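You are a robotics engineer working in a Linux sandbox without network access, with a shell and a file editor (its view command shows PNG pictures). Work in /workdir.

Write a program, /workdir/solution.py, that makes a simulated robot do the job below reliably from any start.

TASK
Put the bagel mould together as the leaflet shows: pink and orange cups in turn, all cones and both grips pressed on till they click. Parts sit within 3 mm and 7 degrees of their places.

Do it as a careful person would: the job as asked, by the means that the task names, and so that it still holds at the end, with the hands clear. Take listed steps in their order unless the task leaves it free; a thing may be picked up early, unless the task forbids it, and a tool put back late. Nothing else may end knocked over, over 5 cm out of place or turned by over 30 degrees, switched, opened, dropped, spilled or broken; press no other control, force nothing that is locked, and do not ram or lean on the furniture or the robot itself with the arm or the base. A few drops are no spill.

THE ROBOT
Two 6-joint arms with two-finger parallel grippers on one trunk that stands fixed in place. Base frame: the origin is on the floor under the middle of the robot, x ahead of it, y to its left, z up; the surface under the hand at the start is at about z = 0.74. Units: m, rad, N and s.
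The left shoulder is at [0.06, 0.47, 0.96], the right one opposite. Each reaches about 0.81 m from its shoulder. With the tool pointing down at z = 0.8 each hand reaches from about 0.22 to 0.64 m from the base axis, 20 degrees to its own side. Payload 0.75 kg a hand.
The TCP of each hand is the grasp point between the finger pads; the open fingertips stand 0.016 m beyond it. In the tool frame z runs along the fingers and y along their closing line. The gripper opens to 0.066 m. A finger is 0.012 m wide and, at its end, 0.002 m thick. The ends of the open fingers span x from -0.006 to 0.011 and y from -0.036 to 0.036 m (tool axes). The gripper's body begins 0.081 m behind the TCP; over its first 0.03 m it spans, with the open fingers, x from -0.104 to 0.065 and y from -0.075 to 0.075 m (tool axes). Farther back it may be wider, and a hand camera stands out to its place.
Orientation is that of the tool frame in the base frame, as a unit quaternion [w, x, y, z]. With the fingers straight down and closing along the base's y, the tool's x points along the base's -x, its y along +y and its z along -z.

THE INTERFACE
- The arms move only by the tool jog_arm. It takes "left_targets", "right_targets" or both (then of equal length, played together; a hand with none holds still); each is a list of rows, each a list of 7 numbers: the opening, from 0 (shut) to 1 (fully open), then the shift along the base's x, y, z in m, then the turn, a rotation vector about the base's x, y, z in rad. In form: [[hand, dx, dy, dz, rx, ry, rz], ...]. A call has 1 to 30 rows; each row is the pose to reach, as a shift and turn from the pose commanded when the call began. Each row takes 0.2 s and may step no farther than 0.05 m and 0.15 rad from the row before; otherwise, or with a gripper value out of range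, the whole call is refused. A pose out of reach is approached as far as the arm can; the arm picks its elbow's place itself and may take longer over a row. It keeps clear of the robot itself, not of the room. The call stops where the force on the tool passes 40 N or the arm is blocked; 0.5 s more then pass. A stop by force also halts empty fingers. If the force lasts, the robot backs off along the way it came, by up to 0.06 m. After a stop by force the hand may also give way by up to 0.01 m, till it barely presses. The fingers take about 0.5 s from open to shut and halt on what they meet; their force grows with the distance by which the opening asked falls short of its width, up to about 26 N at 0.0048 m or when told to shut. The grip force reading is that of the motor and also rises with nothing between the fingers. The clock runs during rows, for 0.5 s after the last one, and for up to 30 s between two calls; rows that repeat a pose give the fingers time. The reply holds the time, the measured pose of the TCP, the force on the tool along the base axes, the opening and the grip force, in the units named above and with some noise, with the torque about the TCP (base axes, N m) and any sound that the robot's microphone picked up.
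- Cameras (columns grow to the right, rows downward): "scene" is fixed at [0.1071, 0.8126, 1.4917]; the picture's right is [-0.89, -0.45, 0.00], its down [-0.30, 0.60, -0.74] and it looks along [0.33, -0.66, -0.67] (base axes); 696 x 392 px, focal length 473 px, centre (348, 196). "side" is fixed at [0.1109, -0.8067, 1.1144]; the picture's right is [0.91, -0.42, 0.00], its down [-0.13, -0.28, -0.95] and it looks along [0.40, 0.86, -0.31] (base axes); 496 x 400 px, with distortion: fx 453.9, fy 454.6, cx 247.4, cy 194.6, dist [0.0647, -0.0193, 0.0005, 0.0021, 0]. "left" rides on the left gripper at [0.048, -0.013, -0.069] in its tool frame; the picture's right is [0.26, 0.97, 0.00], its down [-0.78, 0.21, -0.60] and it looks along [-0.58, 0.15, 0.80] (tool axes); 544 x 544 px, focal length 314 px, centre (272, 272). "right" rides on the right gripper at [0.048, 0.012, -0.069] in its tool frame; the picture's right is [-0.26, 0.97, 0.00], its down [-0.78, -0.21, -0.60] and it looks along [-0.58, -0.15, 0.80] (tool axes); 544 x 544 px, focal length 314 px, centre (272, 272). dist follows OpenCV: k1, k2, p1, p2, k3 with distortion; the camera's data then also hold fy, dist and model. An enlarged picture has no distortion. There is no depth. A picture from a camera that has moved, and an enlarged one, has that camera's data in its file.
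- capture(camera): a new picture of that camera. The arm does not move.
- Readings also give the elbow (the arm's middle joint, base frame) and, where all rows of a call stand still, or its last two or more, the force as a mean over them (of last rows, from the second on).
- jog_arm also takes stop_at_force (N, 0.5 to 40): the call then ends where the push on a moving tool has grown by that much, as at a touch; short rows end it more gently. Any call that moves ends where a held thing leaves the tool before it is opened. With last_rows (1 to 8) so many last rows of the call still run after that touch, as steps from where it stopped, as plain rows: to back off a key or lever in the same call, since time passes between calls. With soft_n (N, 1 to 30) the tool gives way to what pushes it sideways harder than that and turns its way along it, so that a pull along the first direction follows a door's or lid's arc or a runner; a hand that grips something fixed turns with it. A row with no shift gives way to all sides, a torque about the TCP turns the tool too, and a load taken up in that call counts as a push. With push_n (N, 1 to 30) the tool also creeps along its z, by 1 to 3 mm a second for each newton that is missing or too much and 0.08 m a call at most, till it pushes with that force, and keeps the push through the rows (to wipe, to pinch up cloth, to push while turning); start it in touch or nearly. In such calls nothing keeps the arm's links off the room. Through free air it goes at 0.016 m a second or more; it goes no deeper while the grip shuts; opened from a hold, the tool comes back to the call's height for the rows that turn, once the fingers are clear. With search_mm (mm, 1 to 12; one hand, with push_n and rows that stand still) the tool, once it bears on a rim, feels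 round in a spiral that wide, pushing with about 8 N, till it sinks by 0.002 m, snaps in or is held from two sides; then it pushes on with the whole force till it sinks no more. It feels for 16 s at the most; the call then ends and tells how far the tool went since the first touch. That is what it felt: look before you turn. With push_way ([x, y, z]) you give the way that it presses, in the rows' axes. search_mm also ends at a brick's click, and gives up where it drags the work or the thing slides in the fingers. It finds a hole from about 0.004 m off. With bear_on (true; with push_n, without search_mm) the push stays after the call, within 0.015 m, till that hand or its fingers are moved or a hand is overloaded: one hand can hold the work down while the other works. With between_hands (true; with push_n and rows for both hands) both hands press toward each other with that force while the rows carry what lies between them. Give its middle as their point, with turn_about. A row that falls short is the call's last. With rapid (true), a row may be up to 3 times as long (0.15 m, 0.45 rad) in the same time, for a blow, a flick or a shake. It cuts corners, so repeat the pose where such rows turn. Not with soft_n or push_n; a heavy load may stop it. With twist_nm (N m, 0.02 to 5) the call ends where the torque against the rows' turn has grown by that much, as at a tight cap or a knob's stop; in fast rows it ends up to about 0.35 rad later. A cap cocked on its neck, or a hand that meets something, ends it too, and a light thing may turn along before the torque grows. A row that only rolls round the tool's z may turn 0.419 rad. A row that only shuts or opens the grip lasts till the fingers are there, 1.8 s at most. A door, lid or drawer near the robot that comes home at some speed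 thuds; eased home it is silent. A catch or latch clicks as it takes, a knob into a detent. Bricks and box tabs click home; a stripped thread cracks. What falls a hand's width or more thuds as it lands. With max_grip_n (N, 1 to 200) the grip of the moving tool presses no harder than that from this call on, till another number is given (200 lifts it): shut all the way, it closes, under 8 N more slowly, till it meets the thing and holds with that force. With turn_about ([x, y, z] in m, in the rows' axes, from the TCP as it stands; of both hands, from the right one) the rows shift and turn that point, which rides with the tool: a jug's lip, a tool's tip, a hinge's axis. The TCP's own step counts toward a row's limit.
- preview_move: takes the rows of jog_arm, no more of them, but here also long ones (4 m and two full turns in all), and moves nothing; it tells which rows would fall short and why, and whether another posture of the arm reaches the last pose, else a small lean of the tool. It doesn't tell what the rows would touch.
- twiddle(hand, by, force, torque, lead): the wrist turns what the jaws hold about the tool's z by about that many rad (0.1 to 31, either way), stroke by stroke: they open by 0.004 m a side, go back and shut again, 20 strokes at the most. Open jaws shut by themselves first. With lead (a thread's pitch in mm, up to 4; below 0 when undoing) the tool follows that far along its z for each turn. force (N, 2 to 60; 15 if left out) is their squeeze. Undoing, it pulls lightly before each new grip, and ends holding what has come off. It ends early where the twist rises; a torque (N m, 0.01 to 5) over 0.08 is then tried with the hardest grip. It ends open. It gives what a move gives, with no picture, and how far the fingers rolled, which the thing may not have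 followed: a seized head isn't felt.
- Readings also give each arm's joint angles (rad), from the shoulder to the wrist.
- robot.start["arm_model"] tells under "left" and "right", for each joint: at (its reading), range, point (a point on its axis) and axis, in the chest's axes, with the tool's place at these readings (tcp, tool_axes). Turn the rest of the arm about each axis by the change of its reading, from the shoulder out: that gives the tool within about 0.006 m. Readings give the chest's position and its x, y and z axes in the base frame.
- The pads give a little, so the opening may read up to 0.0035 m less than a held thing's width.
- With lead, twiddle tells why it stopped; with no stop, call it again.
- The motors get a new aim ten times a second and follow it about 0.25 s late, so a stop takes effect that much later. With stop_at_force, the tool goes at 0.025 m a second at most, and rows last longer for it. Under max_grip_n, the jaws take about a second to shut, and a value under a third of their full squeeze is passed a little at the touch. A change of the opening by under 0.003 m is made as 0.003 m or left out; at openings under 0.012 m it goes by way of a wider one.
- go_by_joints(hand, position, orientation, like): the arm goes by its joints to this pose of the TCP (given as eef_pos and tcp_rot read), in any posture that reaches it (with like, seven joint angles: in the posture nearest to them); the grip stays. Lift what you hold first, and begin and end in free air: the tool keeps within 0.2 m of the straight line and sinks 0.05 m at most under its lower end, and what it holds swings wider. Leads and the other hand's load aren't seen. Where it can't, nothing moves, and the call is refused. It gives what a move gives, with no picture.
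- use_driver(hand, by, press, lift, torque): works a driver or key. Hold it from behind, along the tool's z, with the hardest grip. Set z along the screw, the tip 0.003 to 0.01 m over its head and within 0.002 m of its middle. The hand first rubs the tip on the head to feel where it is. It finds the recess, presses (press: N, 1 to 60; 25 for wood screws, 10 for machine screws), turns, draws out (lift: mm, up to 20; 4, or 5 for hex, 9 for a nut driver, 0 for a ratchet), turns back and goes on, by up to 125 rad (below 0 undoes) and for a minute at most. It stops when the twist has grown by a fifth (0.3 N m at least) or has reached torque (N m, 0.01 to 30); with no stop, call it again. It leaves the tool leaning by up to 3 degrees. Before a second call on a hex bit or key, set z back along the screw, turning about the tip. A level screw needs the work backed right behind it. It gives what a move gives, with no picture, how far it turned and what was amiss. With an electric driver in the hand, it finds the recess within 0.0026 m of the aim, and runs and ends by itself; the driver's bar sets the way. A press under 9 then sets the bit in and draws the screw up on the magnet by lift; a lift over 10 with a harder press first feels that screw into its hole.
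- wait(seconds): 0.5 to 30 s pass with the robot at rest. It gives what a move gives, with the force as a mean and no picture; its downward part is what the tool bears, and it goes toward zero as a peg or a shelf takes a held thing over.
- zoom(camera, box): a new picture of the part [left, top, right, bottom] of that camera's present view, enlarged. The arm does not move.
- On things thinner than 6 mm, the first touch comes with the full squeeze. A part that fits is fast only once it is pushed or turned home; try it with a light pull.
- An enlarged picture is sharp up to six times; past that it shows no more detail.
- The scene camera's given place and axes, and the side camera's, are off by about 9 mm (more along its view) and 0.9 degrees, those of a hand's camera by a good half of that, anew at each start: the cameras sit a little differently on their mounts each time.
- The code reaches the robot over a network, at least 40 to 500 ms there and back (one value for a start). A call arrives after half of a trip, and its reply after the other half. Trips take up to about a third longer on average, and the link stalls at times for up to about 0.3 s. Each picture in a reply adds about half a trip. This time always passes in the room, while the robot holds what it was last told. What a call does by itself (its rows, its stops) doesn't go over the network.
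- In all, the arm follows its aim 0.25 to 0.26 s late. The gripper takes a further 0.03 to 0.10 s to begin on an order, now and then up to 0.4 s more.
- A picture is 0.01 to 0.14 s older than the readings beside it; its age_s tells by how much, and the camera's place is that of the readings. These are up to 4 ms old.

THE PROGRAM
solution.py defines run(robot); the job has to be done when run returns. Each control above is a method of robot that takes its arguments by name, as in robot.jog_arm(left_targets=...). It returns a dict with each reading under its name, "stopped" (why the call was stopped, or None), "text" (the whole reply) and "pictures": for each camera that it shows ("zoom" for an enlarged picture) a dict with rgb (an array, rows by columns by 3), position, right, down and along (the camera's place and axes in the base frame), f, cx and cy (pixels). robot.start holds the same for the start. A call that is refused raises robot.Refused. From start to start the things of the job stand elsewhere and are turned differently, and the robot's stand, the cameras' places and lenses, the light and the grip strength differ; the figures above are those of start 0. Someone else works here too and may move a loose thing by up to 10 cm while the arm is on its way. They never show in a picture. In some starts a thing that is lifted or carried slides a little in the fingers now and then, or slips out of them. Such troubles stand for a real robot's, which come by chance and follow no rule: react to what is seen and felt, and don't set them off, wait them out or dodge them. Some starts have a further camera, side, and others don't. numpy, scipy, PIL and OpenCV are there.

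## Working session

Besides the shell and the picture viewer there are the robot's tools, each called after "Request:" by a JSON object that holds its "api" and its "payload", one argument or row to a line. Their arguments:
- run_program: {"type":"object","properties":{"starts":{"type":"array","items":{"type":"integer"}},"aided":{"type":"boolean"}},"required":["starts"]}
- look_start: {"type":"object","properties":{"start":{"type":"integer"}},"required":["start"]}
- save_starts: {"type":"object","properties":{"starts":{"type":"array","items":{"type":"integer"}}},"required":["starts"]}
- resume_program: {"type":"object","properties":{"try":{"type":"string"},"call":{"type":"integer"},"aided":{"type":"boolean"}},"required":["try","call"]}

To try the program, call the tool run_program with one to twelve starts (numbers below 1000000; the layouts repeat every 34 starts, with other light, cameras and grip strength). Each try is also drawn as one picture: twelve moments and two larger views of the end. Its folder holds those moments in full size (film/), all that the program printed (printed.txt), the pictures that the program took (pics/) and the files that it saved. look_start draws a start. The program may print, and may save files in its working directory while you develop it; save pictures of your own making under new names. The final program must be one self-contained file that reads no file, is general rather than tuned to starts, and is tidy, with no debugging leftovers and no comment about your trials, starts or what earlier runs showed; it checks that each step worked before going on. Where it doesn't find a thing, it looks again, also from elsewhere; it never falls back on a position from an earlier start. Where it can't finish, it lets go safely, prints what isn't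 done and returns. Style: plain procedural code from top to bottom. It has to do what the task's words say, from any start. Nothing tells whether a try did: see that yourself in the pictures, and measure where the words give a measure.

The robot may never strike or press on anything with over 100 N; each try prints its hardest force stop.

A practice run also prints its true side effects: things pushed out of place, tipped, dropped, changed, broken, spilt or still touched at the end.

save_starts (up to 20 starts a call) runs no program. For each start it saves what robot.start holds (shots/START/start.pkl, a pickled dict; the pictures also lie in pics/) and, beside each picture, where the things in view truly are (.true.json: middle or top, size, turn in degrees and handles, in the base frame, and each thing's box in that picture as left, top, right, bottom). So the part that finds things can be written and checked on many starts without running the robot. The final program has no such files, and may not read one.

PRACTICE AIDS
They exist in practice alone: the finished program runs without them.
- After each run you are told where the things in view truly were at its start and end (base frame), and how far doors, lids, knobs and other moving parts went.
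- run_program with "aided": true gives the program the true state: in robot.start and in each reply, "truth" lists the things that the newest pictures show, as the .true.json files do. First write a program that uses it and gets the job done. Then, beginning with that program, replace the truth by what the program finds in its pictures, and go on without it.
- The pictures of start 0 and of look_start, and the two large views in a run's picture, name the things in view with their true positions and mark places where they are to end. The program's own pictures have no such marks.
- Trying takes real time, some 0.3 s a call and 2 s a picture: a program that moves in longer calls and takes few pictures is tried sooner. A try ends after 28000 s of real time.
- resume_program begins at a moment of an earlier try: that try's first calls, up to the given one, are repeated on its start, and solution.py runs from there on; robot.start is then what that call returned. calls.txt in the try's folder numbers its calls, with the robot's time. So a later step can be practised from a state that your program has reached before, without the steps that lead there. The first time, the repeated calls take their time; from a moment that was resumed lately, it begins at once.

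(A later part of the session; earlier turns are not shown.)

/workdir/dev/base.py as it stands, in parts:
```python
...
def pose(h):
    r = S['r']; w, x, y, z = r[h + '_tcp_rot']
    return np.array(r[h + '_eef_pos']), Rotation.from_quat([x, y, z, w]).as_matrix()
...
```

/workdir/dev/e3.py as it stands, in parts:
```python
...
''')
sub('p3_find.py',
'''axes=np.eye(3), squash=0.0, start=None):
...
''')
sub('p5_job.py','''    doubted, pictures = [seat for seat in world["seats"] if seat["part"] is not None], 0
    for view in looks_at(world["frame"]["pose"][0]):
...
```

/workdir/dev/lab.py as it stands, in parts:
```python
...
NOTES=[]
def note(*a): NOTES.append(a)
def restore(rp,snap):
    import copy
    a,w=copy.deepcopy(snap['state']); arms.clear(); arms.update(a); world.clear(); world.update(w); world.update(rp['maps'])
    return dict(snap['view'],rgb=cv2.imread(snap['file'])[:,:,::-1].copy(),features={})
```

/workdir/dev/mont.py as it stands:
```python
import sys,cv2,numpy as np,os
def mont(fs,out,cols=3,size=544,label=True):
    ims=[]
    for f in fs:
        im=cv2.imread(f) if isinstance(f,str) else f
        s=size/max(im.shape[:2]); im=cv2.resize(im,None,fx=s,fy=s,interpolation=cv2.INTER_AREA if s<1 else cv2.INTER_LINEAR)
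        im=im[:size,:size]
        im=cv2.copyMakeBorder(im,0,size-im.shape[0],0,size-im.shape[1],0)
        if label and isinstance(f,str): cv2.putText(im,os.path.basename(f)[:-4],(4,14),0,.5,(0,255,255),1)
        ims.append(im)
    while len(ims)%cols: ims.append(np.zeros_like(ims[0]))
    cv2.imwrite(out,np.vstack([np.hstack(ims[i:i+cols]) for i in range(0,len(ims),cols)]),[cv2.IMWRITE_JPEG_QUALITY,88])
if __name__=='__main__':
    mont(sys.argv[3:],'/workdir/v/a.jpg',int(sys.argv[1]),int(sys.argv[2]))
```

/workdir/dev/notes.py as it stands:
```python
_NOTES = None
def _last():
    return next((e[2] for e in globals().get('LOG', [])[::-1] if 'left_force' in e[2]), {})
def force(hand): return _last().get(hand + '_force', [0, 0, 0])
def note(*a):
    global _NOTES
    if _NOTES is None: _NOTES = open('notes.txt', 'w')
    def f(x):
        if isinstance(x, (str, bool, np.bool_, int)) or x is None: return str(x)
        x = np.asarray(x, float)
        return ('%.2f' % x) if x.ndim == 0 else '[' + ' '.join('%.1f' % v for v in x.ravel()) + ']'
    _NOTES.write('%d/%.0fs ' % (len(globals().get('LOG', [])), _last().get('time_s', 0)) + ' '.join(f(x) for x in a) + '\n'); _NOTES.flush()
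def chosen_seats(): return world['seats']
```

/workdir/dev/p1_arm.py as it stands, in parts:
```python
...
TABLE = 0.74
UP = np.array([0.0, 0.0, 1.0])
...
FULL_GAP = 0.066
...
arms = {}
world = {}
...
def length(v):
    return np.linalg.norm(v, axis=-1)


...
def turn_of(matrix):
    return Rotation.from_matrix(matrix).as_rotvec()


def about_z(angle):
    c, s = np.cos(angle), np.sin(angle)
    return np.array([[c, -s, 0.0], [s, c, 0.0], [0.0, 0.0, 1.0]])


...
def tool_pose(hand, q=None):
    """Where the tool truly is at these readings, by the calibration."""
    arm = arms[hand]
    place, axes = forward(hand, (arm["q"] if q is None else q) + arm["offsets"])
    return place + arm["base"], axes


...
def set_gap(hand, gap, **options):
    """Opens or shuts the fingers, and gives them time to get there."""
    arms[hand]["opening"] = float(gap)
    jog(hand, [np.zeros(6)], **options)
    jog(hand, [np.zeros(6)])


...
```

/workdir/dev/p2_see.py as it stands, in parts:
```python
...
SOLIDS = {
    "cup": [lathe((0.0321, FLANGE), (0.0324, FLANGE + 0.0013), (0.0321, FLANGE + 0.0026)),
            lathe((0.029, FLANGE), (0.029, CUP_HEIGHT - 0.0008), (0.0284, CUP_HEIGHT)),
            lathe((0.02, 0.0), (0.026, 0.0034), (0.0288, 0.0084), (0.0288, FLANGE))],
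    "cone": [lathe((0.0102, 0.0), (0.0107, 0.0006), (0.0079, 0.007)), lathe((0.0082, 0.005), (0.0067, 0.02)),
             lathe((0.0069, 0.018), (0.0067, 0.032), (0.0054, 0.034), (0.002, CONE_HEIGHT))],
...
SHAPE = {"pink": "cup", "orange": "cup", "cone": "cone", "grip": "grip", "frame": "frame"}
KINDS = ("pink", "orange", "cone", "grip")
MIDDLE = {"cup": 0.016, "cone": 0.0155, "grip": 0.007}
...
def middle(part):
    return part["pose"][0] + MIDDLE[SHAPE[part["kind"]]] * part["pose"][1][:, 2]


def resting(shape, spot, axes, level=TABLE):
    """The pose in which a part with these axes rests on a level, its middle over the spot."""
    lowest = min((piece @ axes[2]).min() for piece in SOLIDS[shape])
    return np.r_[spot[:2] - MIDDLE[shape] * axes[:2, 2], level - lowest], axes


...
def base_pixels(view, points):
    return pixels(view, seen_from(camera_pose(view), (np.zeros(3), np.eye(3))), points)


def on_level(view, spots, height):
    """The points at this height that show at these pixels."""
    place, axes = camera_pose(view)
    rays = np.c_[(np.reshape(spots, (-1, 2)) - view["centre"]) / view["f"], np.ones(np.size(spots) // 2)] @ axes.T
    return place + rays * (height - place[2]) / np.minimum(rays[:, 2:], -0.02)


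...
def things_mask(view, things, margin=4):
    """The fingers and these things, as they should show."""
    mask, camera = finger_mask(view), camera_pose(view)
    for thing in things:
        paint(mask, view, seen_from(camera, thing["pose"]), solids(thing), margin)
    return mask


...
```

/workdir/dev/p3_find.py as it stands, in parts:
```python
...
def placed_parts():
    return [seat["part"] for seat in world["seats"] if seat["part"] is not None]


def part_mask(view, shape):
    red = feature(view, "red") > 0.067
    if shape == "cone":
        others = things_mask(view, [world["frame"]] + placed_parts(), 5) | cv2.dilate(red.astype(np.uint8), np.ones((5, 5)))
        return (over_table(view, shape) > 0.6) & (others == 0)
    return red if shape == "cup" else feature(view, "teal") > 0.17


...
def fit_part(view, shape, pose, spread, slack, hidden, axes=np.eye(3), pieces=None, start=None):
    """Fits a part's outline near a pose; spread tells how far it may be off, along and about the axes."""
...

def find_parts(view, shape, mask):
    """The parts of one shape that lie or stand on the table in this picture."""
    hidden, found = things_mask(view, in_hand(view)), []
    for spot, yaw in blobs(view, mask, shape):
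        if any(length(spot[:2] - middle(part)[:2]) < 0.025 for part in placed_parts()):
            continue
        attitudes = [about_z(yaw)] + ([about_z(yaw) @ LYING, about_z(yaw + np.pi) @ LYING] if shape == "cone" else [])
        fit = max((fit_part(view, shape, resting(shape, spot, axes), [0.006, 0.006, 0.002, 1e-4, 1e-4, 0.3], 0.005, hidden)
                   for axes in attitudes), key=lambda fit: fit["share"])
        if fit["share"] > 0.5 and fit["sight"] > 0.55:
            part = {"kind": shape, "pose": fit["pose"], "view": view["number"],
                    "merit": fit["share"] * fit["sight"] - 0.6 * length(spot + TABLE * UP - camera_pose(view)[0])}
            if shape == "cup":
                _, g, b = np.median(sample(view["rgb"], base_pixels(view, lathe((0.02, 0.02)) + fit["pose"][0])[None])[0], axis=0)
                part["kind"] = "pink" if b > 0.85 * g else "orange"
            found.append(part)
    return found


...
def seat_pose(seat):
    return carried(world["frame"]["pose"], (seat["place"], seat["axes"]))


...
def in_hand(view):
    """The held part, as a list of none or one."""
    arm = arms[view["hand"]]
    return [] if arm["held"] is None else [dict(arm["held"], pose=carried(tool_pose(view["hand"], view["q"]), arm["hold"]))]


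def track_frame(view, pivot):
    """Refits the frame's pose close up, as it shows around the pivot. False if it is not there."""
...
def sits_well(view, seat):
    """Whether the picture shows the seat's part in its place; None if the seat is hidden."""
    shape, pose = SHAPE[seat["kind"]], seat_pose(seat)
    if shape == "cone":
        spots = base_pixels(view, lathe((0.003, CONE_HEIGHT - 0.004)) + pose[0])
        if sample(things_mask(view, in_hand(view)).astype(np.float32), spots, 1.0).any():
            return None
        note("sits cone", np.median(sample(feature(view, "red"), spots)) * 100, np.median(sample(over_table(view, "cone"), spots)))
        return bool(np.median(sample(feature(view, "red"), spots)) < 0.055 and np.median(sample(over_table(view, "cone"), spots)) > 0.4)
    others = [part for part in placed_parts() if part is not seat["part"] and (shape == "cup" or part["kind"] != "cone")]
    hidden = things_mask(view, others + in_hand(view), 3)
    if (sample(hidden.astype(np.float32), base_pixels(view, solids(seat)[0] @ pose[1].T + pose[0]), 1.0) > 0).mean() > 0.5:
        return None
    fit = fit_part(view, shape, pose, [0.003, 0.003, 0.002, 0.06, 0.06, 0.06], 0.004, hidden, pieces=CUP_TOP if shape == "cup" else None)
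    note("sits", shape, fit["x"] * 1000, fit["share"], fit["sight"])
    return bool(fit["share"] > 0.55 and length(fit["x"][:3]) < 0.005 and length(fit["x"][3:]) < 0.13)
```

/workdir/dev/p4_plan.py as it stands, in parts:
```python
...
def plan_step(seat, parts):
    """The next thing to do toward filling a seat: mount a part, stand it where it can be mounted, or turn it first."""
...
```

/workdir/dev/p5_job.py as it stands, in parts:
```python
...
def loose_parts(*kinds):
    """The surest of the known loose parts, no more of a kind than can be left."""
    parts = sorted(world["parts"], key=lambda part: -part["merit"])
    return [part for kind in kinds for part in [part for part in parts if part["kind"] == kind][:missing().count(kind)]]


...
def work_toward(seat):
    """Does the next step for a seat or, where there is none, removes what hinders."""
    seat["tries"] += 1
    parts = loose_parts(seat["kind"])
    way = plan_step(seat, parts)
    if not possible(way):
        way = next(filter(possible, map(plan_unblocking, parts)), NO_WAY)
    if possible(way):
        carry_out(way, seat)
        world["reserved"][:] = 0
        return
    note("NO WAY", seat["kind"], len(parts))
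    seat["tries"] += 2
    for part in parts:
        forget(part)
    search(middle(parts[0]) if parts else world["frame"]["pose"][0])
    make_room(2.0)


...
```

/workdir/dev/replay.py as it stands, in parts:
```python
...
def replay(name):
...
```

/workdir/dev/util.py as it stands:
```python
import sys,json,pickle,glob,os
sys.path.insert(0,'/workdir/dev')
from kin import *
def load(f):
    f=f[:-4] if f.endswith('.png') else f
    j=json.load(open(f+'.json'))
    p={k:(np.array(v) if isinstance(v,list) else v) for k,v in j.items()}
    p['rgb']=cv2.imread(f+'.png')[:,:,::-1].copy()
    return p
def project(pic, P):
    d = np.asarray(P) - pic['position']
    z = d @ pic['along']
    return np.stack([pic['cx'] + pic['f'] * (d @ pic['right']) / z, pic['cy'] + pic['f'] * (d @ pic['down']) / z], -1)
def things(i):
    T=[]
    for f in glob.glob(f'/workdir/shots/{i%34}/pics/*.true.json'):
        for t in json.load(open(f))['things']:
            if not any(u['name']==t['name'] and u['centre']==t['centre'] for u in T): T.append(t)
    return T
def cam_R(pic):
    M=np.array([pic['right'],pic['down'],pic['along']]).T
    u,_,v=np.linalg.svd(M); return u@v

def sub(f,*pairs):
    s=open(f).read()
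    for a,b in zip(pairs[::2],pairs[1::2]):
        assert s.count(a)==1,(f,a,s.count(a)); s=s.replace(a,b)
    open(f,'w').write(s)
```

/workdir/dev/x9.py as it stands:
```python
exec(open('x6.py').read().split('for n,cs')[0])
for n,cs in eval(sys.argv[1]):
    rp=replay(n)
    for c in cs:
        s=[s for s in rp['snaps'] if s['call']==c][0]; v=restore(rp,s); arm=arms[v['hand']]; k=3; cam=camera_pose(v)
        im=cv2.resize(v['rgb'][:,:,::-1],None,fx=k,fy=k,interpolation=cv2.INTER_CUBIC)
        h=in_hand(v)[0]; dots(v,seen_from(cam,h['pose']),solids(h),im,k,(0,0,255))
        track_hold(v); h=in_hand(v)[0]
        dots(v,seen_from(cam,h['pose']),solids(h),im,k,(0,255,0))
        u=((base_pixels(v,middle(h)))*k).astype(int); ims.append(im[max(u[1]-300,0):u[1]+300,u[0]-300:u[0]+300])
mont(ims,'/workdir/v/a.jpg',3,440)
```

View /workdir/v/a.jpg

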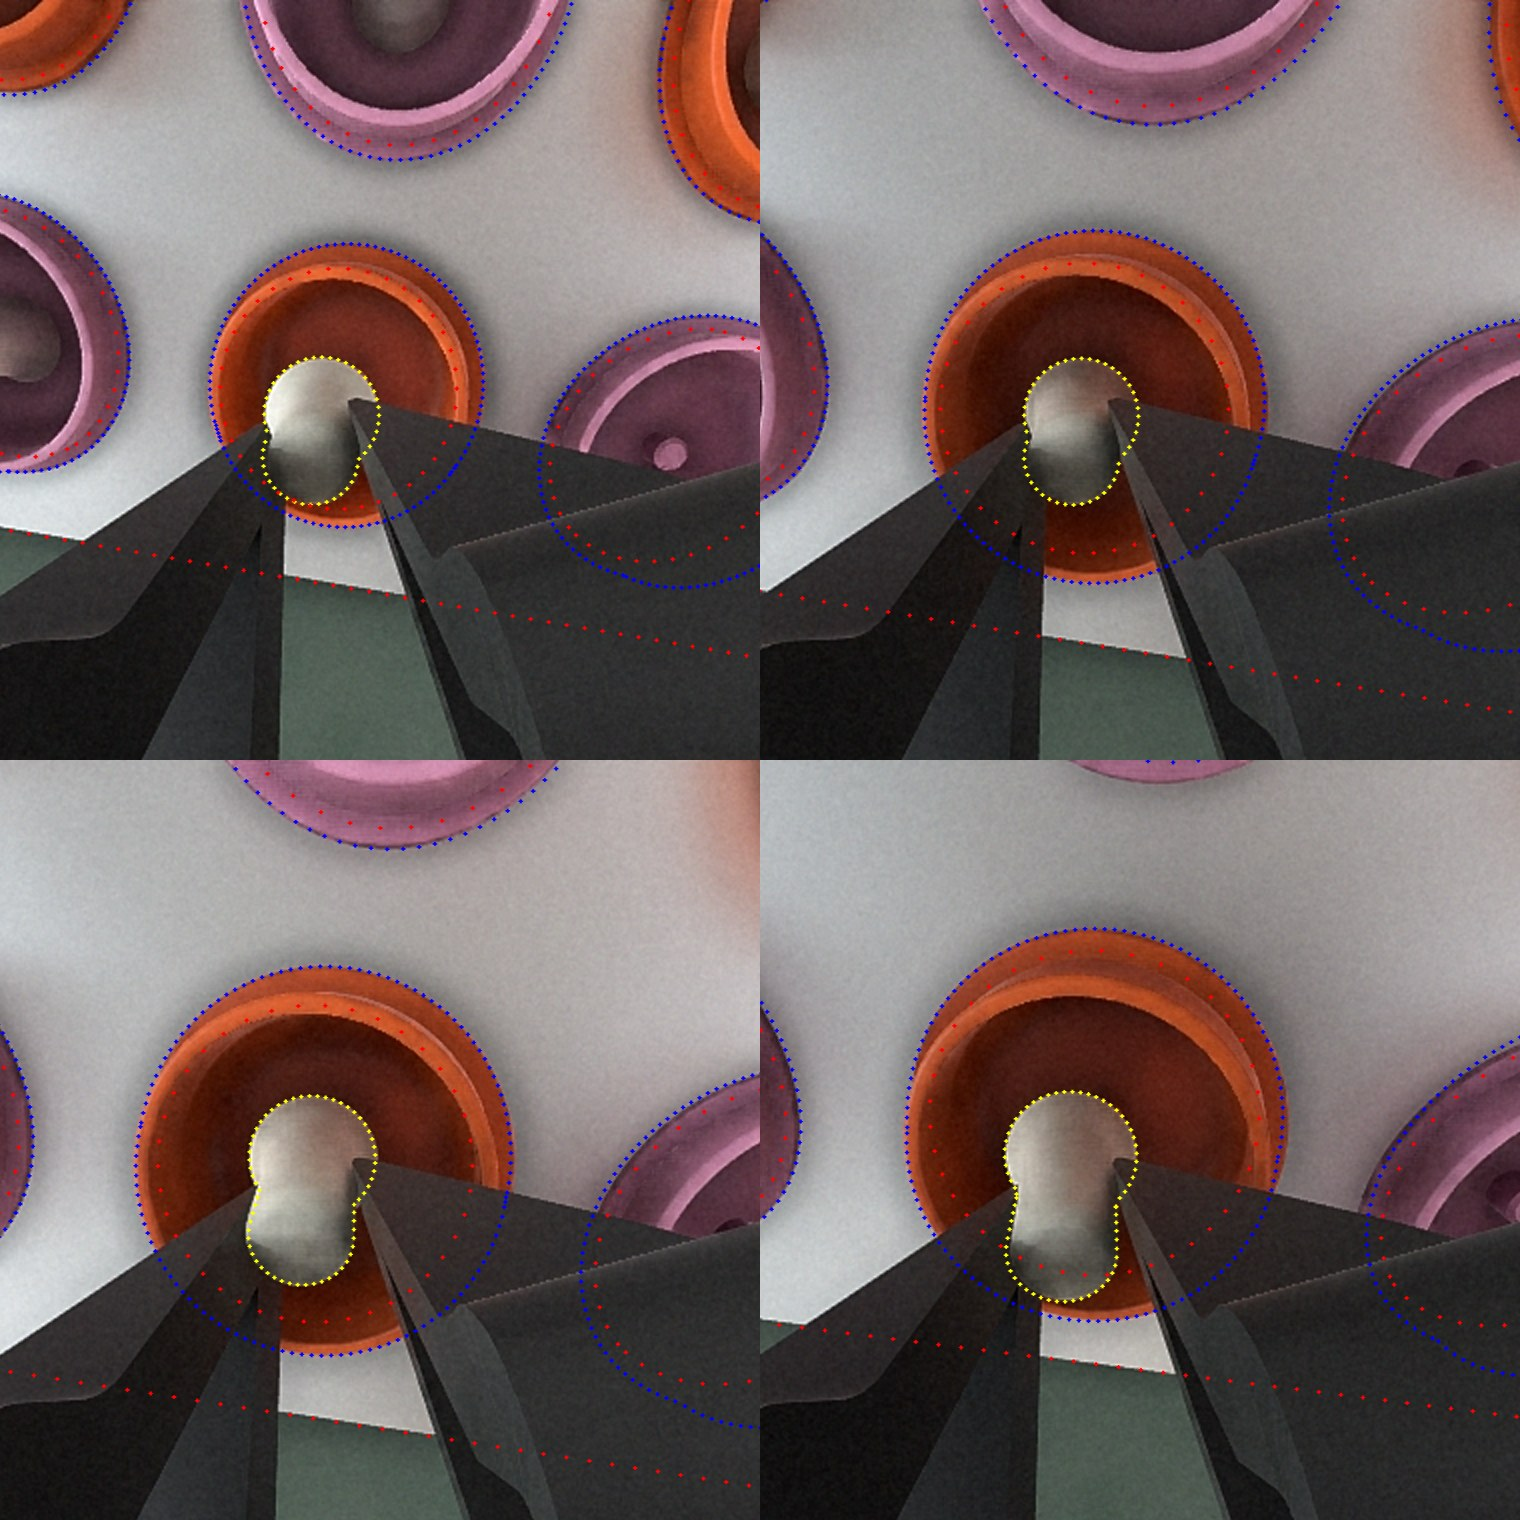

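```bash
cd /workdir/dev; python3 - <<'E'
import glob,re,numpy as np
def nums(s): return [float(x) for x in re.findall(r'-?\d+\.\d+',s)]
A=[];B=[];G=[];O=[]
for f in sorted(glob.glob('../runs/01[0124]_*/notes.txt')):
    insp=False; on=None
    for l in open(f):
        if 'INSPECT' in l: insp=True
        if ' PLAN ' in l: insp=False; plan=l
        if ' on ' in l: on=nums(l.split(' on ')[1])
        if 'sits cup' in l:
            v=nums(l.split('sits cup')[1]); (B if insp else A).append(v+[np.hypot(v[3],v[4])])
            if v[2]>1.6 or np.hypot(v[3],v[4])>45 or v[6]<0.8: print(f[8:-10],insp,l.strip(),on[:3] if not insp else '')
        if 'sits grip' in l: G.append(nums(l.split('sits grip')[1]))
for n,X in(('after',A),('inspect',B),('grip',G)):
    X=np.array(X); print(n,len(X)); print(np.percentile(X,[0,1,50,99,100],axis=0).round(2))
E
```

```text
011_start13 False 293/533s sits cup [1.3 -0.4 3.4 -68.6 -26.4 -0.9] 0.99 1.00 [-0.6, 1.5, -2.1]
011_start31 False 215/374s sits cup [1.5 -1.6 4.0 -110.8 -10.7 4.4] 0.97 1.00 [-0.4, 2.9, -1.7]
012_start16 True 586/1012s sits cup [-0.6 0.6 0.0 -7.4 1.7 -0.2] 0.20 1.00 
012_start16 True 586/1012s sits cup [-1.1 -0.0 -0.2 -9.7 -4.5 0.4] 0.11 0.77 
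012_start16 True 586/1012s sits cup [-1.5 0.3 -0.5 -5.4 4.6 -0.1] 0.21 1.00 
012_start16 True 586/1012s sits cup [-2.7 0.9 -0.4 -15.8 7.2 0.1] 0.10 1.00 
012_start5 True 633/943s sits cup [-4.2 2.6 0.8 -20.9 -9.3 0.2] 0.35 0.85 
012_start5 True 633/943s sits cup [1.8 0.8 -0.4 5.6 19.2 0.3] 0.43 1.00 
after 215
[[  -1.1    -1.6    -1.   -110.8   -26.4    -8.2     0.95    1.      0.81]
 [  -0.99   -1.     -0.6   -21.42  -15.35   -5.79    0.96    1.      1.81]
 [   0.      0.      0.4    -2.3     4.8     0.2     0.99    1.     12.47]
 [   0.99    1.09    1.1    20.66   20.14    5.33    0.99    1.     27.57]
 [   1.5     1.1     4.     25.7    21.7     6.5     0.99    1.    111.32]]
inspect 264
[[ -7.5   -7.1   -2.   -29.2  -13.9   -2.4    0.1    0.46   0.73]
 [ -4.83  -1.44  -1.01 -25.5  -11.99  -1.74   0.21   0.53   1.  ]
 [  0.2    0.3    0.2   -0.35   0.2    0.     0.98   1.     7.6 ]
 [  1.74   3.35   1.    14.37  15.47   1.91   0.99   1.    27.08]
 [  2.3    4.3    1.6   22.4   19.2    4.2    0.99   1.    30.73]]
grip 144
[[ -3.6   -3.2   -1.3  -46.4  -28.7  -21.6    0.41   0.3 ]
 [ -1.31  -1.96  -1.2  -38.84 -16.97 -15.4    0.58   0.33]
 [  0.2    0.3    0.1    0.95   2.85   0.1    0.98   1.  ]
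 [  2.26   2.8    1.56  27.01  23.81  14.08   1.     1.  ]
 [  7.8    4.3    1.6   51.6   59.1   74.2    1.     1.  ]]
```

```bash
cd /workdir/dev; python3 - <<'E'
import glob,re,numpy as np
def nums(s): return [float(x) for x in re.findall(r'-?\d+\.\d+',s)]
A=[]
for f in sorted(glob.glob('../runs/01[0124]_*/notes.txt')):
    insp=False; on=None
    for l in open(f):
        if 'INSPECT' in l: insp=True
        if ' PLAN ' in l: insp=False; plan=l
        if ' on ' in l: on=nums(l.split(' on ')[1])
        if ' hold ' in l: h=nums(l.split(' hold ')[1])
        if 'sits cup' in l and not insp:
            v=nums(l.split('sits cup')[1]); A.append([np.hypot(on[0],on[1]),on[2],on[8],h[6],v[2]])
A=np.array(A); print(np.percentile(A,[0,2,10,50,90,98,100],axis=0).round(2)); print(A[A[:,4]>2]); print((A[:,1]<-1.5).sum(),((A[:,1]<-1.5)|(A[:,0]>2.5)).sum())
E
sed -e 's/k=3/k=1/' -e 's/ims.append(im\[max.*$/ims.append(im)/' x9.py > x14.py; sed -i 's/,24,col/,14,col/' x6.py; timeout 550 python3 x14.py "(('012_start11',(217,)),('012_start5',(199,221)),('012_start58',(147,)),('012_start8',(80,)),('012_start4',(202,)))" | tail -1
```

```text
[[ 0.1  -2.7  -3.3   0.43 -1.  ]
 [ 0.14 -2.27 -2.57  0.6  -0.5 ]
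 [ 0.4  -1.66 -1.6   0.72 -0.2 ]
 [ 0.94 -0.3   2.1   0.91  0.4 ]
 [ 2.07  0.7   5.2   0.96  0.8 ]
 [ 2.61  1.37  6.3   0.97  1.  ]
 [ 3.13  2.    8.5   0.98  4.  ]]
[[ 1.61554944 -2.1        -0.5         0.93        3.4       ]
 [ 2.92745623 -1.7        -0.2         0.86        4.        ]]
26 31
The mould is complete.
```

View /workdir/v/a.jpg

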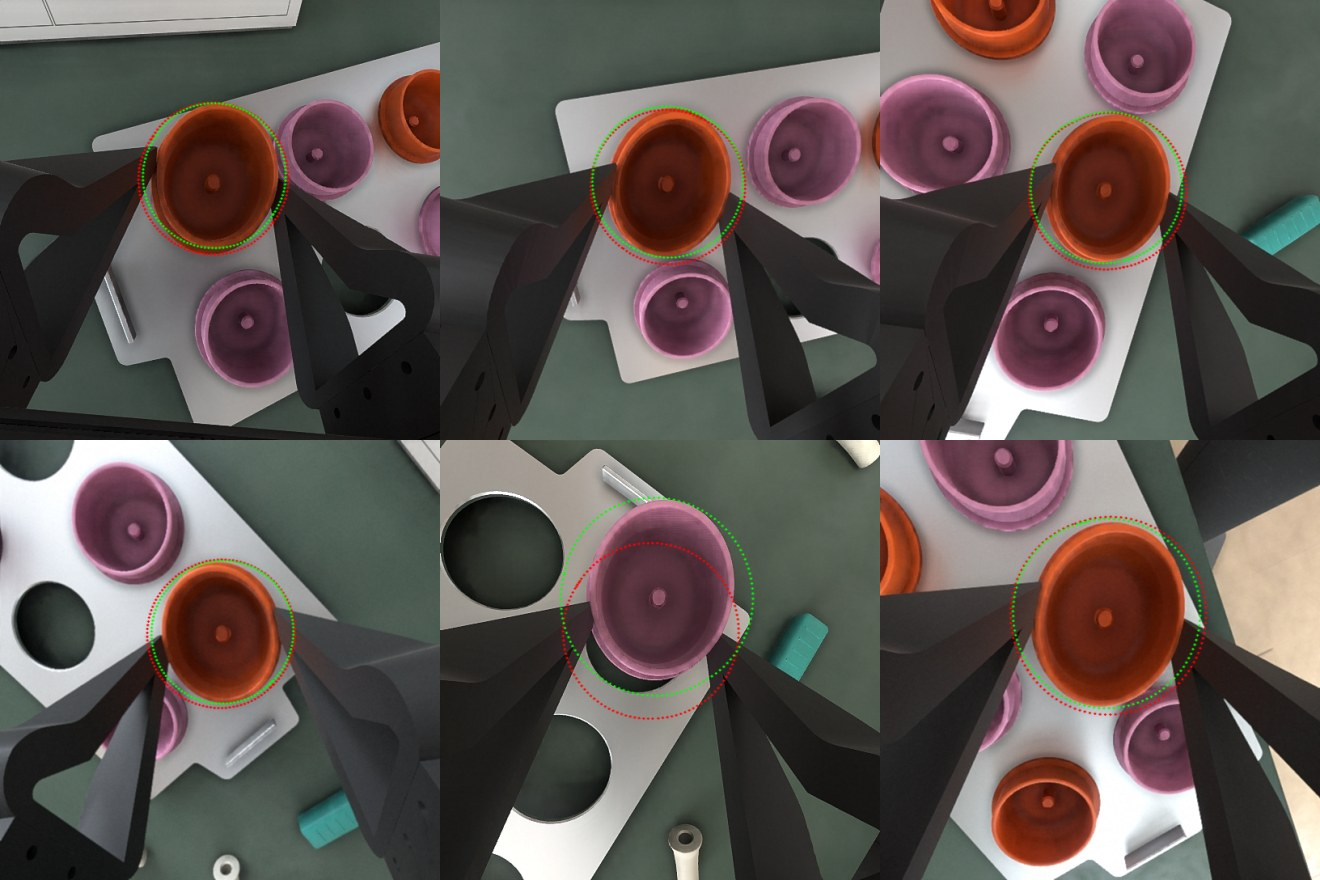

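```bash
cd /workdir/dev; python3 - <<'E'
from util import sub
sub('p3_find.py','''    """The parts of one shape that lie or stand on the table in this picture."""
    hidden, found = things_mask(view, in_hand(view)), []
''','''    """The loose parts of one shape in this picture: at rest on the table, or askew on the frame."""
    hidden, found = things_mask(view, in_hand(view)), []
''')
sub('p3_find.py','''        fit = max((fit_part(view, shape, resting(shape, spot, axes), [0.006, 0.006, 0.002, 1e-4, 1e-4, 0.3], 0.005, hidden)
                   for axes in attitudes), key=lambda fit: fit["share"])
''','''        fits = [fit_part(view, shape, resting(shape, spot, axes), [0.006, 0.006, 0.002, 1e-4, 1e-4, 0.3], 0.005, hidden)
                for axes in attitudes]
        fit = max(fits, key=lambda fit: fit["share"])
        if shape != "cone" and on_frame(spot, 0.025) and (fit["share"] < 0.85 or on_frame(spot, 0.0)):
            fit = max([fit, fit_askew(view, shape, spot, yaw)], key=lambda fit: fit["share"])
''')
sub('p3_find.py','''def find_parts(view''','''def on_frame(point, margin):
    x, y, _ = abs((point - world["frame"]["pose"][0]) @ world["frame"]["pose"][1]) - margin
    return any(x < piece[:, 0].max() and y < piece[:, 1].max() for piece in SOLIDS["frame"])


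def fit_askew(view, shape, spot, yaw):
    """Fits a part that may lie at any height and tilt on the frame."""
    hidden, pixel = things_mask(view, placed_parts() + in_hand(view), 2), base_pixels(view, spot + (TABLE + 0.012) * UP)
    poses = [resting(shape, on_level(view, pixel, level + MIDDLE[shape])[0], about_z(yaw), level) for level in TABLE + np.array([0.004, 0.016, 0.028])]
    fits = [fit_part(view, shape, pose, [0.006, 0.006, 0.005, 0.15, 0.15, 0.2], 0.008, hidden) for pose in poses]
    note("askew", shape, *[v for fit in fits for v in (fit["pose"][0] * 1000, fit["x"][3:] * 1000, fit["share"], fit["sight"])])
    return max(fits, key=lambda fit: fit["share"])


def find_parts(view''')
sub('p3_find.py','''    return bool(fit["share"] > 0.55 and length(fit["x"][:3]) < 0.005 and length(fit["x"][3:]) < 0.13)''',
'''    tilt = 0.055 if shape == "cup" else 0.12
    return bool(fit["share"] > 0.55 and length(fit["x"][:2]) < 0.005 and fit["x"][2] < 0.0025 and length(fit["x"][3:]) < tilt)''')
sub('p5_job.py','''    parts = loose_parts(seat["kind"])
    way = plan_step(seat, parts)
''','''    parts = loose_parts(seat["kind"])
    strays = [part for part in loose_parts(*KINDS) if on_frame(middle(part), 0.0)]
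    way = next(filter(possible, map(plan_aside, strays)), None) or plan_step(seat, parts)
''')
E
cat > drop.py <<'E'
import random as _rnd
_hover, _mount, _count, _state = hover, mount, {}, {}
def mount(hand, seat):
    shape = SHAPE[seat["kind"]]; _count[shape] = _count.get(shape, 0) + 1
    _state["drop"] = _count[shape] in DROPS.get(shape, ())
    _mount(hand, seat); _state["drop"] = False
def hover(hand, pose):
    if _state.get("drop"):
        _state["drop"] = False
        r = _rnd.Random(int(pose[0][0] * 1e6)); d, a = r.choice(OFFS), r.uniform(0, 6.28)
        for dd in (d, 0):
            if _hover(hand, (pose[0] + dd * about_z(a)[:, 0], pose[1])) is not None: break
        note("FORCED DROP", arms[hand]["held"]["kind"], dd * 1000)
        set_gap(hand, min(arms[hand]["gap"] + 0.02, FULL_GAP)); set_gap(hand, 0.0)
    return _hover(hand, pose)
E
cat > dropcfg.py <<'E'
DROPS={"cup":(2,5),"grip":(1,),"cone":(6,)}; OFFS=(0,0,0.015,0.03,0.05)
E
cat lab.py replay.py | head -70
```

```text
# loads the solution's parts and a run's log for offline work
import sys,os,glob,pickle,json,time
sys.path.insert(0,'/workdir/dev')
for _f in ('p1_arm','p2_see','p3_find','p4_plan','p5_job'):
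    if os.path.exists(f'/workdir/dev/{_f}.py'): exec(compile(open(f'/workdir/dev/{_f}.py').read(),_f,'exec'))
from util import load,things
from mont import mont
np.set_printoptions(linewidth=200,suppress=True)
def fresh():
    world.clear()
    for h in SIDE: arms[h]=dict(offsets=np.zeros(6),base=np.zeros(3),camera=(MOUNT_PLACE[h],MOUNT_AXES[h]),mount=(MOUNT_PLACE[h],MOUNT_AXES[h]),opening=FULL_GAP,held=None)
def run_views(folder):
    L=pickle.load(open(f'/workdir/runs/{folder}/log.pkl','rb')); fs=[f for f in sorted(glob.glob(f'/workdir/runs/{folder}/pics/*.png'),key=lambda f:int(os.path.basename(f).split('_')[0])) if not os.path.basename(f).startswith('000')]
    out=[]
    for i,(name,kw,r) in enumerate(L):
        if name in('zoom','capture'):
            f=fs[len(out)]; v=as_view(kw['camera'],load(f)); v.update(file=f,kind=name,call=i); out.append(v)
        else: take_readings(r)
    return out
def draw(view,pose,outline,im=None,col=(0,0,255),k=1):
    im=cv2.resize(view['rgb'][:,:,::-1],None,fx=k,fy=k,interpolation=cv2.INTER_CUBIC) if im is None else im
    L=silhouette(view,pose,outline) if isinstance(outline,list) else outline
    s,n=line_normals(view,pose,L)
    for u,m in zip((s+.5)*k-.5,n):
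        if abs(u).max()<5000: cv2.line(im,tuple(np.round(u*16).astype(int)),tuple(np.round((u+2*m)*16).astype(int)),col,1,cv2.LINE_AA,4)
    return im
from replay import replay
NOTES=[]
def note(*a): NOTES.append(a)
def restore(rp,snap):
    import copy
    a,w=copy.deepcopy(snap['state']); arms.clear(); arms.update(a); world.clear(); world.update(w); world.update(rp['maps'])
    return dict(snap['view'],rgb=cv2.imread(snap['file'])[:,:,::-1].copy(),features={})
# replays a run offline and keeps the program's state at every picture
import sys,os,glob,pickle,copy,numpy as np,cv2
sys.path.insert(0,'/workdir/dev')
from util import load
class Done(BaseException): pass
def replay(name):
    d='/workdir/runs/'+name; cache='/tmp/rp_%s.pkl'%name
    if os.path.exists(cache): return pickle.load(open(cache,'rb'))
    src=open(d+'/solution.py').read().split('LIMIT_S=')[0]; G={}; exec(compile(src,'sol','exec'),G); G['note']=lambda *a:None
    L=pickle.load(open(d+'/log.pkl','rb')); fs=[f for f in sorted(glob.glob(d+'/pics/*.png'),key=lambda f:int(os.path.basename(f).split('_')[0])) if not os.path.basename(f).startswith('000')]
    snaps=[]; st=dict(i=0,p=0)
    class R:
        class Refused(Exception): pass
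        start=pickle.load(open(d+'/start.pkl','rb'))
        def __getattr__(s,name):
            def g(**kw):
                if st['i']>=len(L) or L[st['i']][0]!=name: raise Done
                r=dict(L[st['i']][2]); st['i']+=1
                if name in('capture','zoom'):
                    c=list(r['pictures'])[0]; r['pictures']={c:dict(r['pictures'][c],rgb=cv2.imread(fs[st['p']])[:,:,::-1].copy())}; st['p']+=1
                return r
            return g
    tv=G['take_view']
    def take_view(*a,**k):
        v=tv(*a,**k); w={k:x for k,x in G['world'].items() if k not in('table','room','reserved')}
        snaps.append(dict(call=st['i'],file=fs[st['p']-1],view={k:x for k,x in v.items() if k not in('rgb','features')},state=copy.deepcopy((G['arms'],w)),by=[sys._getframe(i).f_code.co_name for i in (1,2)])); return v
    G['take_view']=take_view
    try: G['run'](R())
    except Done: print('diverged at',st['i'],'of',len(L))
    out=dict(snaps=snaps,maps={k:G['world'].get(k) for k in('table','room','reserved')}); pickle.dump(out,open(cache,'wb')); return out
if __name__=='__main__':
    for n in sys.argv[1:]: replay(n)
```

```bash
cd /workdir/dev; cat > x15.py <<'E'
exec(open('lab.py').read())
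for n,c0 in (('011_start31',215),('011_start13',293),('011_start31',191),('011_start31',487),('012_start19',284)):
    rp=replay(n)
    s=[s for s in rp['snaps'] if s['call']==c0][0]; v=restore(rp,s)
    cups=[x for x in world['seats'] if x['part'] is not None and SHAPE[x['kind']]=='cup']
    for x in world['seats']:
        if x['kind']=='cone': x['part']=None
    for seat in sorted(cups,key=lambda x:length(seat_pose(x)[0]-tool_pose(v['hand'],v['q'])[0]))[:2]:
        track_frame(v,seat_pose(seat)[0]); w=sits_well(v,seat); keep=seat['part']; seat['part']=None; NOTES.clear()
        F=[p for p in find_parts(v,'cup',part_mask(v,'cup')) if on_frame(middle(p),0)]
        print(n,c0,seat['kind'],w,[(p['kind'],np.round((middle(p)-middle({'kind':'pink','pose':seat_pose(seat)}))*1000,1),np.round(turn_of(p['pose'][1])[:2],2),round(p['merit'],2)) for p in F])
        seat['part']=keep
E
timeout 570 python3 x15.py
```

```text
011_start31 215 orange False [('orange', array([ 1.6, -2.2,  5.9]), array([0.06, 0.06]), np.float64(0.85))]
011_start31 215 pink True [('pink', array([ 0.1,  0.5, -1.6]), array([0.  , 0.01]), np.float64(0.61))]
011_start13 293 orange False [('orange', array([ 1.3, -0.4,  3.4]), array([-0.08,  0.03]), np.float64(0.9))]
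011_start13 293 pink None []
011_start31 191 orange True [('orange', array([0.1, 0.5, 0.7]), array([ 0.01, -0.02]), np.float64(0.89))]
011_start31 191 pink True [('pink', array([-0.8, -0.6,  0.3]), array([-0.02, -0.01]), np.float64(0.86))]
011_start31 487 pink True []
011_start31 487 orange True []Traceback (most recent call last):
  File "/workdir/dev/x15.py", line 4, in <module>
    s=[s for s in rp['snaps'] if s['call']==c0][0]; v=restore(rp,s)
      ~~~~~~~~~~~~~~~~~~~~~~~~~~~~~~~~~~~~~~~~~^^^
IndexError: list index out of range
```

```bash
cd /workdir/dev; ./build.sh 4000 p1_arm.py p2_see.py p3_find.py p4_plan.py p5_job.py notes.py dropcfg.py drop.py; python3 -c "import ast;ast.parse(open('../solution.py').read())"
```

```text
(no output)
```

Request:
{"api": "run_program", "payload": {
  "starts": [12,18,6,5,16,26],
  "aided": true
}}

```text
start 12: the program ran to its end; ended at 2532 s after 1717 calls; force stops 0; side effects: none; picture: runs/015_start12/film.png
truly, at the start (base frame, m): mould frame middle [0.476, 0.068, 0.753], turned 93.0 degrees; pink ring cup middle [0.375, 0.291, 0.754], turned -27.0 degrees; orange ring cup middle [0.609, 0.305, 0.754], turned 12.0 degrees; pink ring cup middle [0.416, 0.433, 0.754], turned -143.0 degrees; orange ring cup middle [0.483, 0.294, 0.754], turned 175.0 degrees; pink ring cup middle [0.715, 0.456, 0.754], turned -161.0 degrees; orange ring cup middle [0.617, 0.405, 0.754], turned 115.0 degrees; centre cone middle [0.306, -0.29, 0.748], turned 39.0 degrees; centre cone middle [0.451, -0.138, 0.748], turned -165.0 degrees; centre cone middle [0.458, -0.256, 0.748], turned 29.0 degrees; centre cone middle [0.474, -0.385, 0.748], turned 116.0 degrees; centre cone middle [0.392, -0.268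, 0.748], turned -48.0 degrees; centre cone middle [0.543, -0.238, 0.748], turned -120.0 degrees; end grip middle [0.323, 0.046, 0.748], turned -117.0 degrees; end grip middle [0.336, -0.354, 0.748], turned -115.0 degrees
truly, at the end (base frame, m): mould frame middle [0.475, 0.07, 0.753], turned 92.0 degrees; pink ring cup middle [0.436, -0.017, 0.757], turned -93.0 degrees; orange ring cup middle [0.432, 0.068, 0.757], turned -28.0 degrees; pink ring cup middle [0.516, 0.072, 0.757], turned 83.0 degrees; orange ring cup middle [0.52, -0.013, 0.757], turned -179.0 degrees; pink ring cup middle [0.428, 0.152, 0.757], turned 139.0 degrees; orange ring cup middle [0.513, 0.155, 0.757], turned 66.0 degrees; centre cone middle [0.432, 0.068, 0.765], turned -33.0 degrees; centre cone middle [0.52, -0.013, 0.765], turned 36.0 degrees; centre cone middle [0.513, 0.155, 0.765], turned 0.0 degrees; centre cone middle [0.334, 0.095, 0.748], turned -146.0 degrees; centre cone middle [0.436, -0.017, 0.765], turned 99.0 degrees; centre cone middle [0.516, 0.072, 0.765], turned 30.0 degrees; end grip middle [0.481, -0.078, 0.765], turned 92.0 degrees; end grip middle [0.519, 0.319, 0.748], turned 120.0 degrees
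Not done: these seats are empty: cone, grip
real 3143 in calls 3080 calls 1717 cpu 69

start 18: the program ran to its end; ended at 3253 s after 1396 calls; force stops 0; side effects: none; picture: runs/015_start18/film.png
truly, at the start (base frame, m): mould frame middle [0.501, -0.012, 0.753], turned 118.0 degrees; pink ring cup middle [0.414, 0.242, 0.754], turned -93.0 degrees; orange ring cup middle [0.467, 0.412, 0.754], turned -87.0 degrees; pink ring cup middle [0.705, 0.26, 0.754], turned -4.0 degrees; orange ring cup middle [0.521, 0.239, 0.754], turned 78.0 degrees; pink ring cup middle [0.681, 0.364, 0.754], turned -76.0 degrees; orange ring cup middle [0.375, 0.347, 0.754], turned -125.0 degrees; centre cone middle [0.705, -0.16, 0.748], turned -139.0 degrees; centre cone middle [0.354, -0.509, 0.748], turned -54.0 degrees; centre cone middle [0.348, -0.298, 0.748], turned 59.0 degrees; centre cone middle [0.578, -0.42, 0.748], turned -140.0 degrees; centre cone middle [0.328, -0.24, 0.748], turned -60.0 degrees; centre cone middle [0.481, -0.247, 0.748], turned 160.0 degrees; end grip middle [0.441, -0.31, 0.748], turned -125.0 degrees; end grip middle [0.447, -0.393, 0.748], turned -35.0 degrees
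truly, at the end (base frame, m): mould frame middle [0.548, -0.029, 0.753], turned 87.0 degrees; pink ring cup middle [0.589, -0.032, 0.757], turned 165.0 degrees; orange ring cup middle [0.506, -0.026, 0.757], turned 133.0 degrees; pink ring cup middle [0.511, 0.058, 0.757], turned -40.0 degrees; orange ring cup middle [0.585, -0.121, 0.762], turned -146.0 degrees; pink ring cup middle [0.5, -0.111, 0.76], turned 148.0 degrees; orange ring cup middle [0.594, 0.054, 0.757], turned 125.0 degrees; centre cone middle [0.585, -0.118, 0.768], turned 17.0 degrees; centre cone middle [0.511, 0.058, 0.766], turned 147.0 degrees; centre cone middle [0.594, 0.054, 0.765], turned -63.0 degrees; centre cone middle [0.506, -0.026, 0.765], turned 115.0 degrees; centre cone middle [0.501, -0.111, 0.767], turned 123.0 degrees; centre cone middle [0.589, -0.032, 0.765], turned 23.0 degrees; end grip middle [0.383, -0.039, 0.75], turned -120.0 degrees; end grip middle [0.54, -0.177, 0.765], turned -93.0 degrees
Not done: these seats are empty: orange, cone, grip
real 3128 in calls 3020 calls 1396 cpu 111

start 6: the program ran to its end; ended at 1468 s after 815 calls; force stops 0; side effects: none; picture: runs/015_start6/film.png
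truly, at the start (base frame, m): mould frame middle [0.495, -0.069, 0.753], turned -90.0 degrees; pink ring cup middle [0.323, 0.176, 0.754], turned -25.0 degrees; orange ring cup middle [0.531, 0.184, 0.754], turned 179.0 degrees; pink ring cup middle [0.435, 0.156, 0.754], turned -15.0 degrees; orange ring cup middle [0.324, 0.046, 0.754], turned -158.0 degrees; pink ring cup middle [0.681, 0.268, 0.754], turned 92.0 degrees; orange ring cup middle [0.338, 0.347, 0.754], turned -52.0 degrees; centre cone middle [0.484, -0.494, 0.748], turned -153.0 degrees; centre cone middle [0.63, -0.482, 0.748], turned -97.0 degrees; centre cone middle [0.409, -0.314, 0.748], turned 18.0 degrees; centre cone middle [0.563, -0.279, 0.748], turned -2.0 degrees; centre cone middle [0.297, -0.1, 0.748], turned -3.0 degrees; centre cone middle [0.326, -0.285, 0.748], turned -107.0 degrees; end grip middle [0.35, -0.172, 0.748], turned -78.0 degrees; end grip middle [0.481, -0.412, 0.748], turned 100.0 degrees
truly, at the end (base frame, m): mould frame middle [0.494, -0.066, 0.753], turned -90.0 degrees; pink ring cup middle [0.536, -0.066, 0.757], turned -37.0 degrees; orange ring cup middle [0.452, -0.067, 0.757], turned -155.0 degrees; pink ring cup middle [0.451, 0.018, 0.757], turned 41.0 degrees; orange ring cup middle [0.537, -0.15, 0.757], turned 159.0 degrees; pink ring cup middle [0.453, -0.15, 0.757], turned -47.0 degrees; orange ring cup middle [0.535, 0.017, 0.757], turned 60.0 degrees; centre cone middle [0.451, 0.018, 0.765], turned -6.0 degrees; centre cone middle [0.452, -0.067, 0.765], turned 164.0 degrees; centre cone middle [0.536, -0.066, 0.765], turned 95.0 degrees; centre cone middle [0.488, -0.099, 0.765], turned 3.0 degrees; centre cone middle [0.535, 0.017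, 0.765], turned 41.0 degrees; centre cone middle [0.537, -0.15, 0.765], turned 115.0 degrees; end grip middle [0.493, 0.082, 0.765], turned 90.0 degrees; end grip middle [0.494, -0.214, 0.765], turned 90.0 degrees
Not done: these seats are empty: cone
real 1389 in calls 1334 calls 815 cpu 57

start 5: the program ran to its end; ended at 2383 s after 1513 calls; force stops 11, the hardest at 42 N; side effects: none; picture: runs/015_start5/film.png
truly, at the start (base frame, m): mould frame middle [0.515, -0.036, 0.753], turned 101.0 degrees; pink ring cup middle [0.329, 0.395, 0.754], turned 153.0 degrees; orange ring cup middle [0.503, 0.426, 0.754], turned 161.0 degrees; pink ring cup middle [0.406, 0.24, 0.754], turned 134.0 degrees; orange ring cup middle [0.303, 0.266, 0.754], turned 99.0 degrees; pink ring cup middle [0.58, 0.24, 0.754], turned 120.0 degrees; orange ring cup middle [0.325, 0.129, 0.754], turned 153.0 degrees; centre cone middle [0.471, -0.504, 0.748], turned -125.0 degrees; centre cone middle [0.3, -0.499, 0.748], turned -51.0 degrees; centre cone middle [0.641, -0.241, 0.748], turned -175.0 degrees; centre cone middle [0.371, -0.349, 0.748], turned 112.0 degrees; centre cone middle [0.31, -0.268, 0.748], turned 59.0 degrees; centre cone middle [0.435, -0.314, 0.748], turned 60.0 degrees; end grip middle [0.344, -0.087, 0.748], turned 149.0 degrees; end grip middle [0.572, -0.353, 0.748], turned 96.0 degrees
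truly, at the end (base frame, m): mould frame middle [0.477, -0.045, 0.753], turned 90.0 degrees; pink ring cup middle [0.52, -0.044, 0.757], turned -161.0 degrees; orange ring cup middle [0.434, -0.045, 0.757], turned 137.0 degrees; pink ring cup middle [0.435, 0.038, 0.757], turned 176.0 degrees; orange ring cup middle [0.519, 0.04, 0.757], turned 178.0 degrees; pink ring cup middle [0.435, -0.128, 0.757], turned 35.0 degrees; orange ring cup middle [0.519, -0.128, 0.757], turned 145.0 degrees; centre cone middle [0.434, -0.045, 0.765], turned 118.0 degrees; centre cone middle [0.435, 0.039, 0.766], turned -22.0 degrees; centre cone middle [0.519, -0.128, 0.765], turned -68.0 degrees; centre cone middle [0.435, -0.128, 0.765], turned -41.0 degrees; centre cone middle [0.519, 0.04, 0.765], turned 4.0 degrees; centre cone middle [0.52, -0.044, 0.765], turned 26.0 degrees; end grip middle [0.48, -0.181, 0.765], turned 91.0 degrees; end grip middle [0.476, 0.103, 0.765], turned -88.0 degrees
Not done: these seats are empty: cone, grip
real 3262 in calls 3188 calls 1513 cpu 79

start 16: the program ran to its end; ended at 1869 s after 918 calls; force stops 0; side effects: none; picture: runs/015_start16/film.png
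truly, at the start (base frame, m): mould frame middle [0.504, 0.065, 0.753], turned 93.0 degrees; pink ring cup middle [0.338, 0.164, 0.754], turned -91.0 degrees; orange ring cup middle [0.727, 0.39, 0.754], turned 89.0 degrees; pink ring cup middle [0.473, 0.425, 0.754], turned 80.0 degrees; orange ring cup middle [0.4, 0.296, 0.754], turned 34.0 degrees; pink ring cup middle [0.522, 0.283, 0.754], turned -7.0 degrees; orange ring cup middle [0.286, 0.375, 0.754], turned 3.0 degrees; centre cone middle [0.347, 0.028, 0.748], turned 108.0 degrees; centre cone middle [0.51, -0.159, 0.748], turned -5.0 degrees; centre cone middle [0.503, -0.35, 0.748], turned 59.0 degrees; centre cone middle [0.629, -0.352, 0.748], turned -96.0 degrees; centre cone middle [0.276, -0.097, 0.748], turned -130.0 degrees; centre cone middle [0.582, -0.212, 0.748], turned -104.0 degrees; end grip middle [0.385, -0.357, 0.748], turned 56.0 degrees; end grip middle [0.346, -0.054, 0.748], turned 127.0 degrees
truly, at the end (base frame, m): mould frame middle [0.511, 0.063, 0.753], turned 95.0 degrees; pink ring cup middle [0.475, -0.025, 0.757], turned -41.0 degrees; orange ring cup middle [0.468, 0.06, 0.757], turned 74.0 degrees; pink ring cup middle [0.462, 0.143, 0.757], turned 37.0 degrees; orange ring cup middle [0.559, -0.018, 0.757], turned -117.0 degrees; pink ring cup middle [0.553, 0.066, 0.757], turned 19.0 degrees; orange ring cup middle [0.546, 0.151, 0.757], turned -141.0 degrees; centre cone middle [0.553, 0.066, 0.765], turned -93.0 degrees; centre cone middle [0.461, 0.143, 0.766], turned 26.0 degrees; centre cone middle [0.546, 0.151, 0.765], turned -113.0 degrees; centre cone middle [0.475, -0.025, 0.765], turned 89.0 degrees; centre cone middle [0.468, 0.06, 0.765], turned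 8.0 degrees; centre cone middle [0.559, -0.018, 0.765], turned -147.0 degrees; end grip middle [0.522, -0.084, 0.765], turned -85.0 degrees; end grip middle [0.499, 0.211, 0.765], turned 95.0 degrees
Not done: these seats are empty: cone
real 1614 in calls 1532 calls 918 cpu 87

start 26: the program ran to its end; ended at 1472 s after 821 calls; force stops 1, the hardest at 40 N; side effects: none; picture: runs/015_start26/film.png
truly, at the start (base frame, m): mould frame middle [0.53, -0.116, 0.753], turned 94.0 degrees; pink ring cup middle [0.347, -0.025, 0.754], turned 141.0 degrees; orange ring cup middle [0.317, 0.178, 0.754], turned 148.0 degrees; pink ring cup middle [0.678, 0.298, 0.754], turned 23.0 degrees; orange ring cup middle [0.603, 0.196, 0.754], turned -42.0 degrees; pink ring cup middle [0.427, 0.115, 0.754], turned 86.0 degrees; orange ring cup middle [0.483, 0.261, 0.754], turned 67.0 degrees; centre cone middle [0.366, -0.185, 0.748], turned -77.0 degrees; centre cone middle [0.424, -0.595, 0.748], turned -35.0 degrees; centre cone middle [0.385, -0.538, 0.748], turned -177.0 degrees; centre cone middle [0.461, -0.379, 0.748], turned -1.0 degrees; centre cone middle [0.672, -0.418, 0.748], turned 16.0 degrees; centre cone middle [0.683, -0.217, 0.748], turned -24.0 degrees; end grip middle [0.535, -0.382, 0.748], turned 145.0 degrees; end grip middle [0.473, -0.452, 0.748], turned 64.0 degrees
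truly, at the end (base frame, m): mould frame middle [0.527, -0.145, 0.753], turned 94.0 degrees; pink ring cup middle [0.569, -0.141, 0.757], turned 69.0 degrees; orange ring cup middle [0.574, -0.225, 0.757], turned 178.0 degrees; pink ring cup middle [0.479, -0.063, 0.757], turned -22.0 degrees; orange ring cup middle [0.484, -0.147, 0.757], turned -111.0 degrees; pink ring cup middle [0.49, -0.231, 0.757], turned 117.0 degrees; orange ring cup middle [0.564, -0.057, 0.757], turned -2.0 degrees; centre cone middle [0.574, -0.225, 0.765], turned 133.0 degrees; centre cone middle [0.49, -0.231, 0.765], turned 160.0 degrees; centre cone middle [0.484, -0.147, 0.765], turned 78.0 degrees; centre cone middle [0.569, -0.141, 0.765], turned 155.0 degrees; centre cone middle [0.479, -0.063, 0.765], turned -144.0 degrees; centre cone middle [0.564, -0.057, 0.765], turned 44.0 degrees; end grip middle [0.536, -0.292, 0.765], turned 94.0 degrees; end grip middle [0.531, -0.269, 0.767], turned -89.0 degrees
Not done: these seats are empty: grip
real 1487 in calls 1426 calls 821 cpu 61
```

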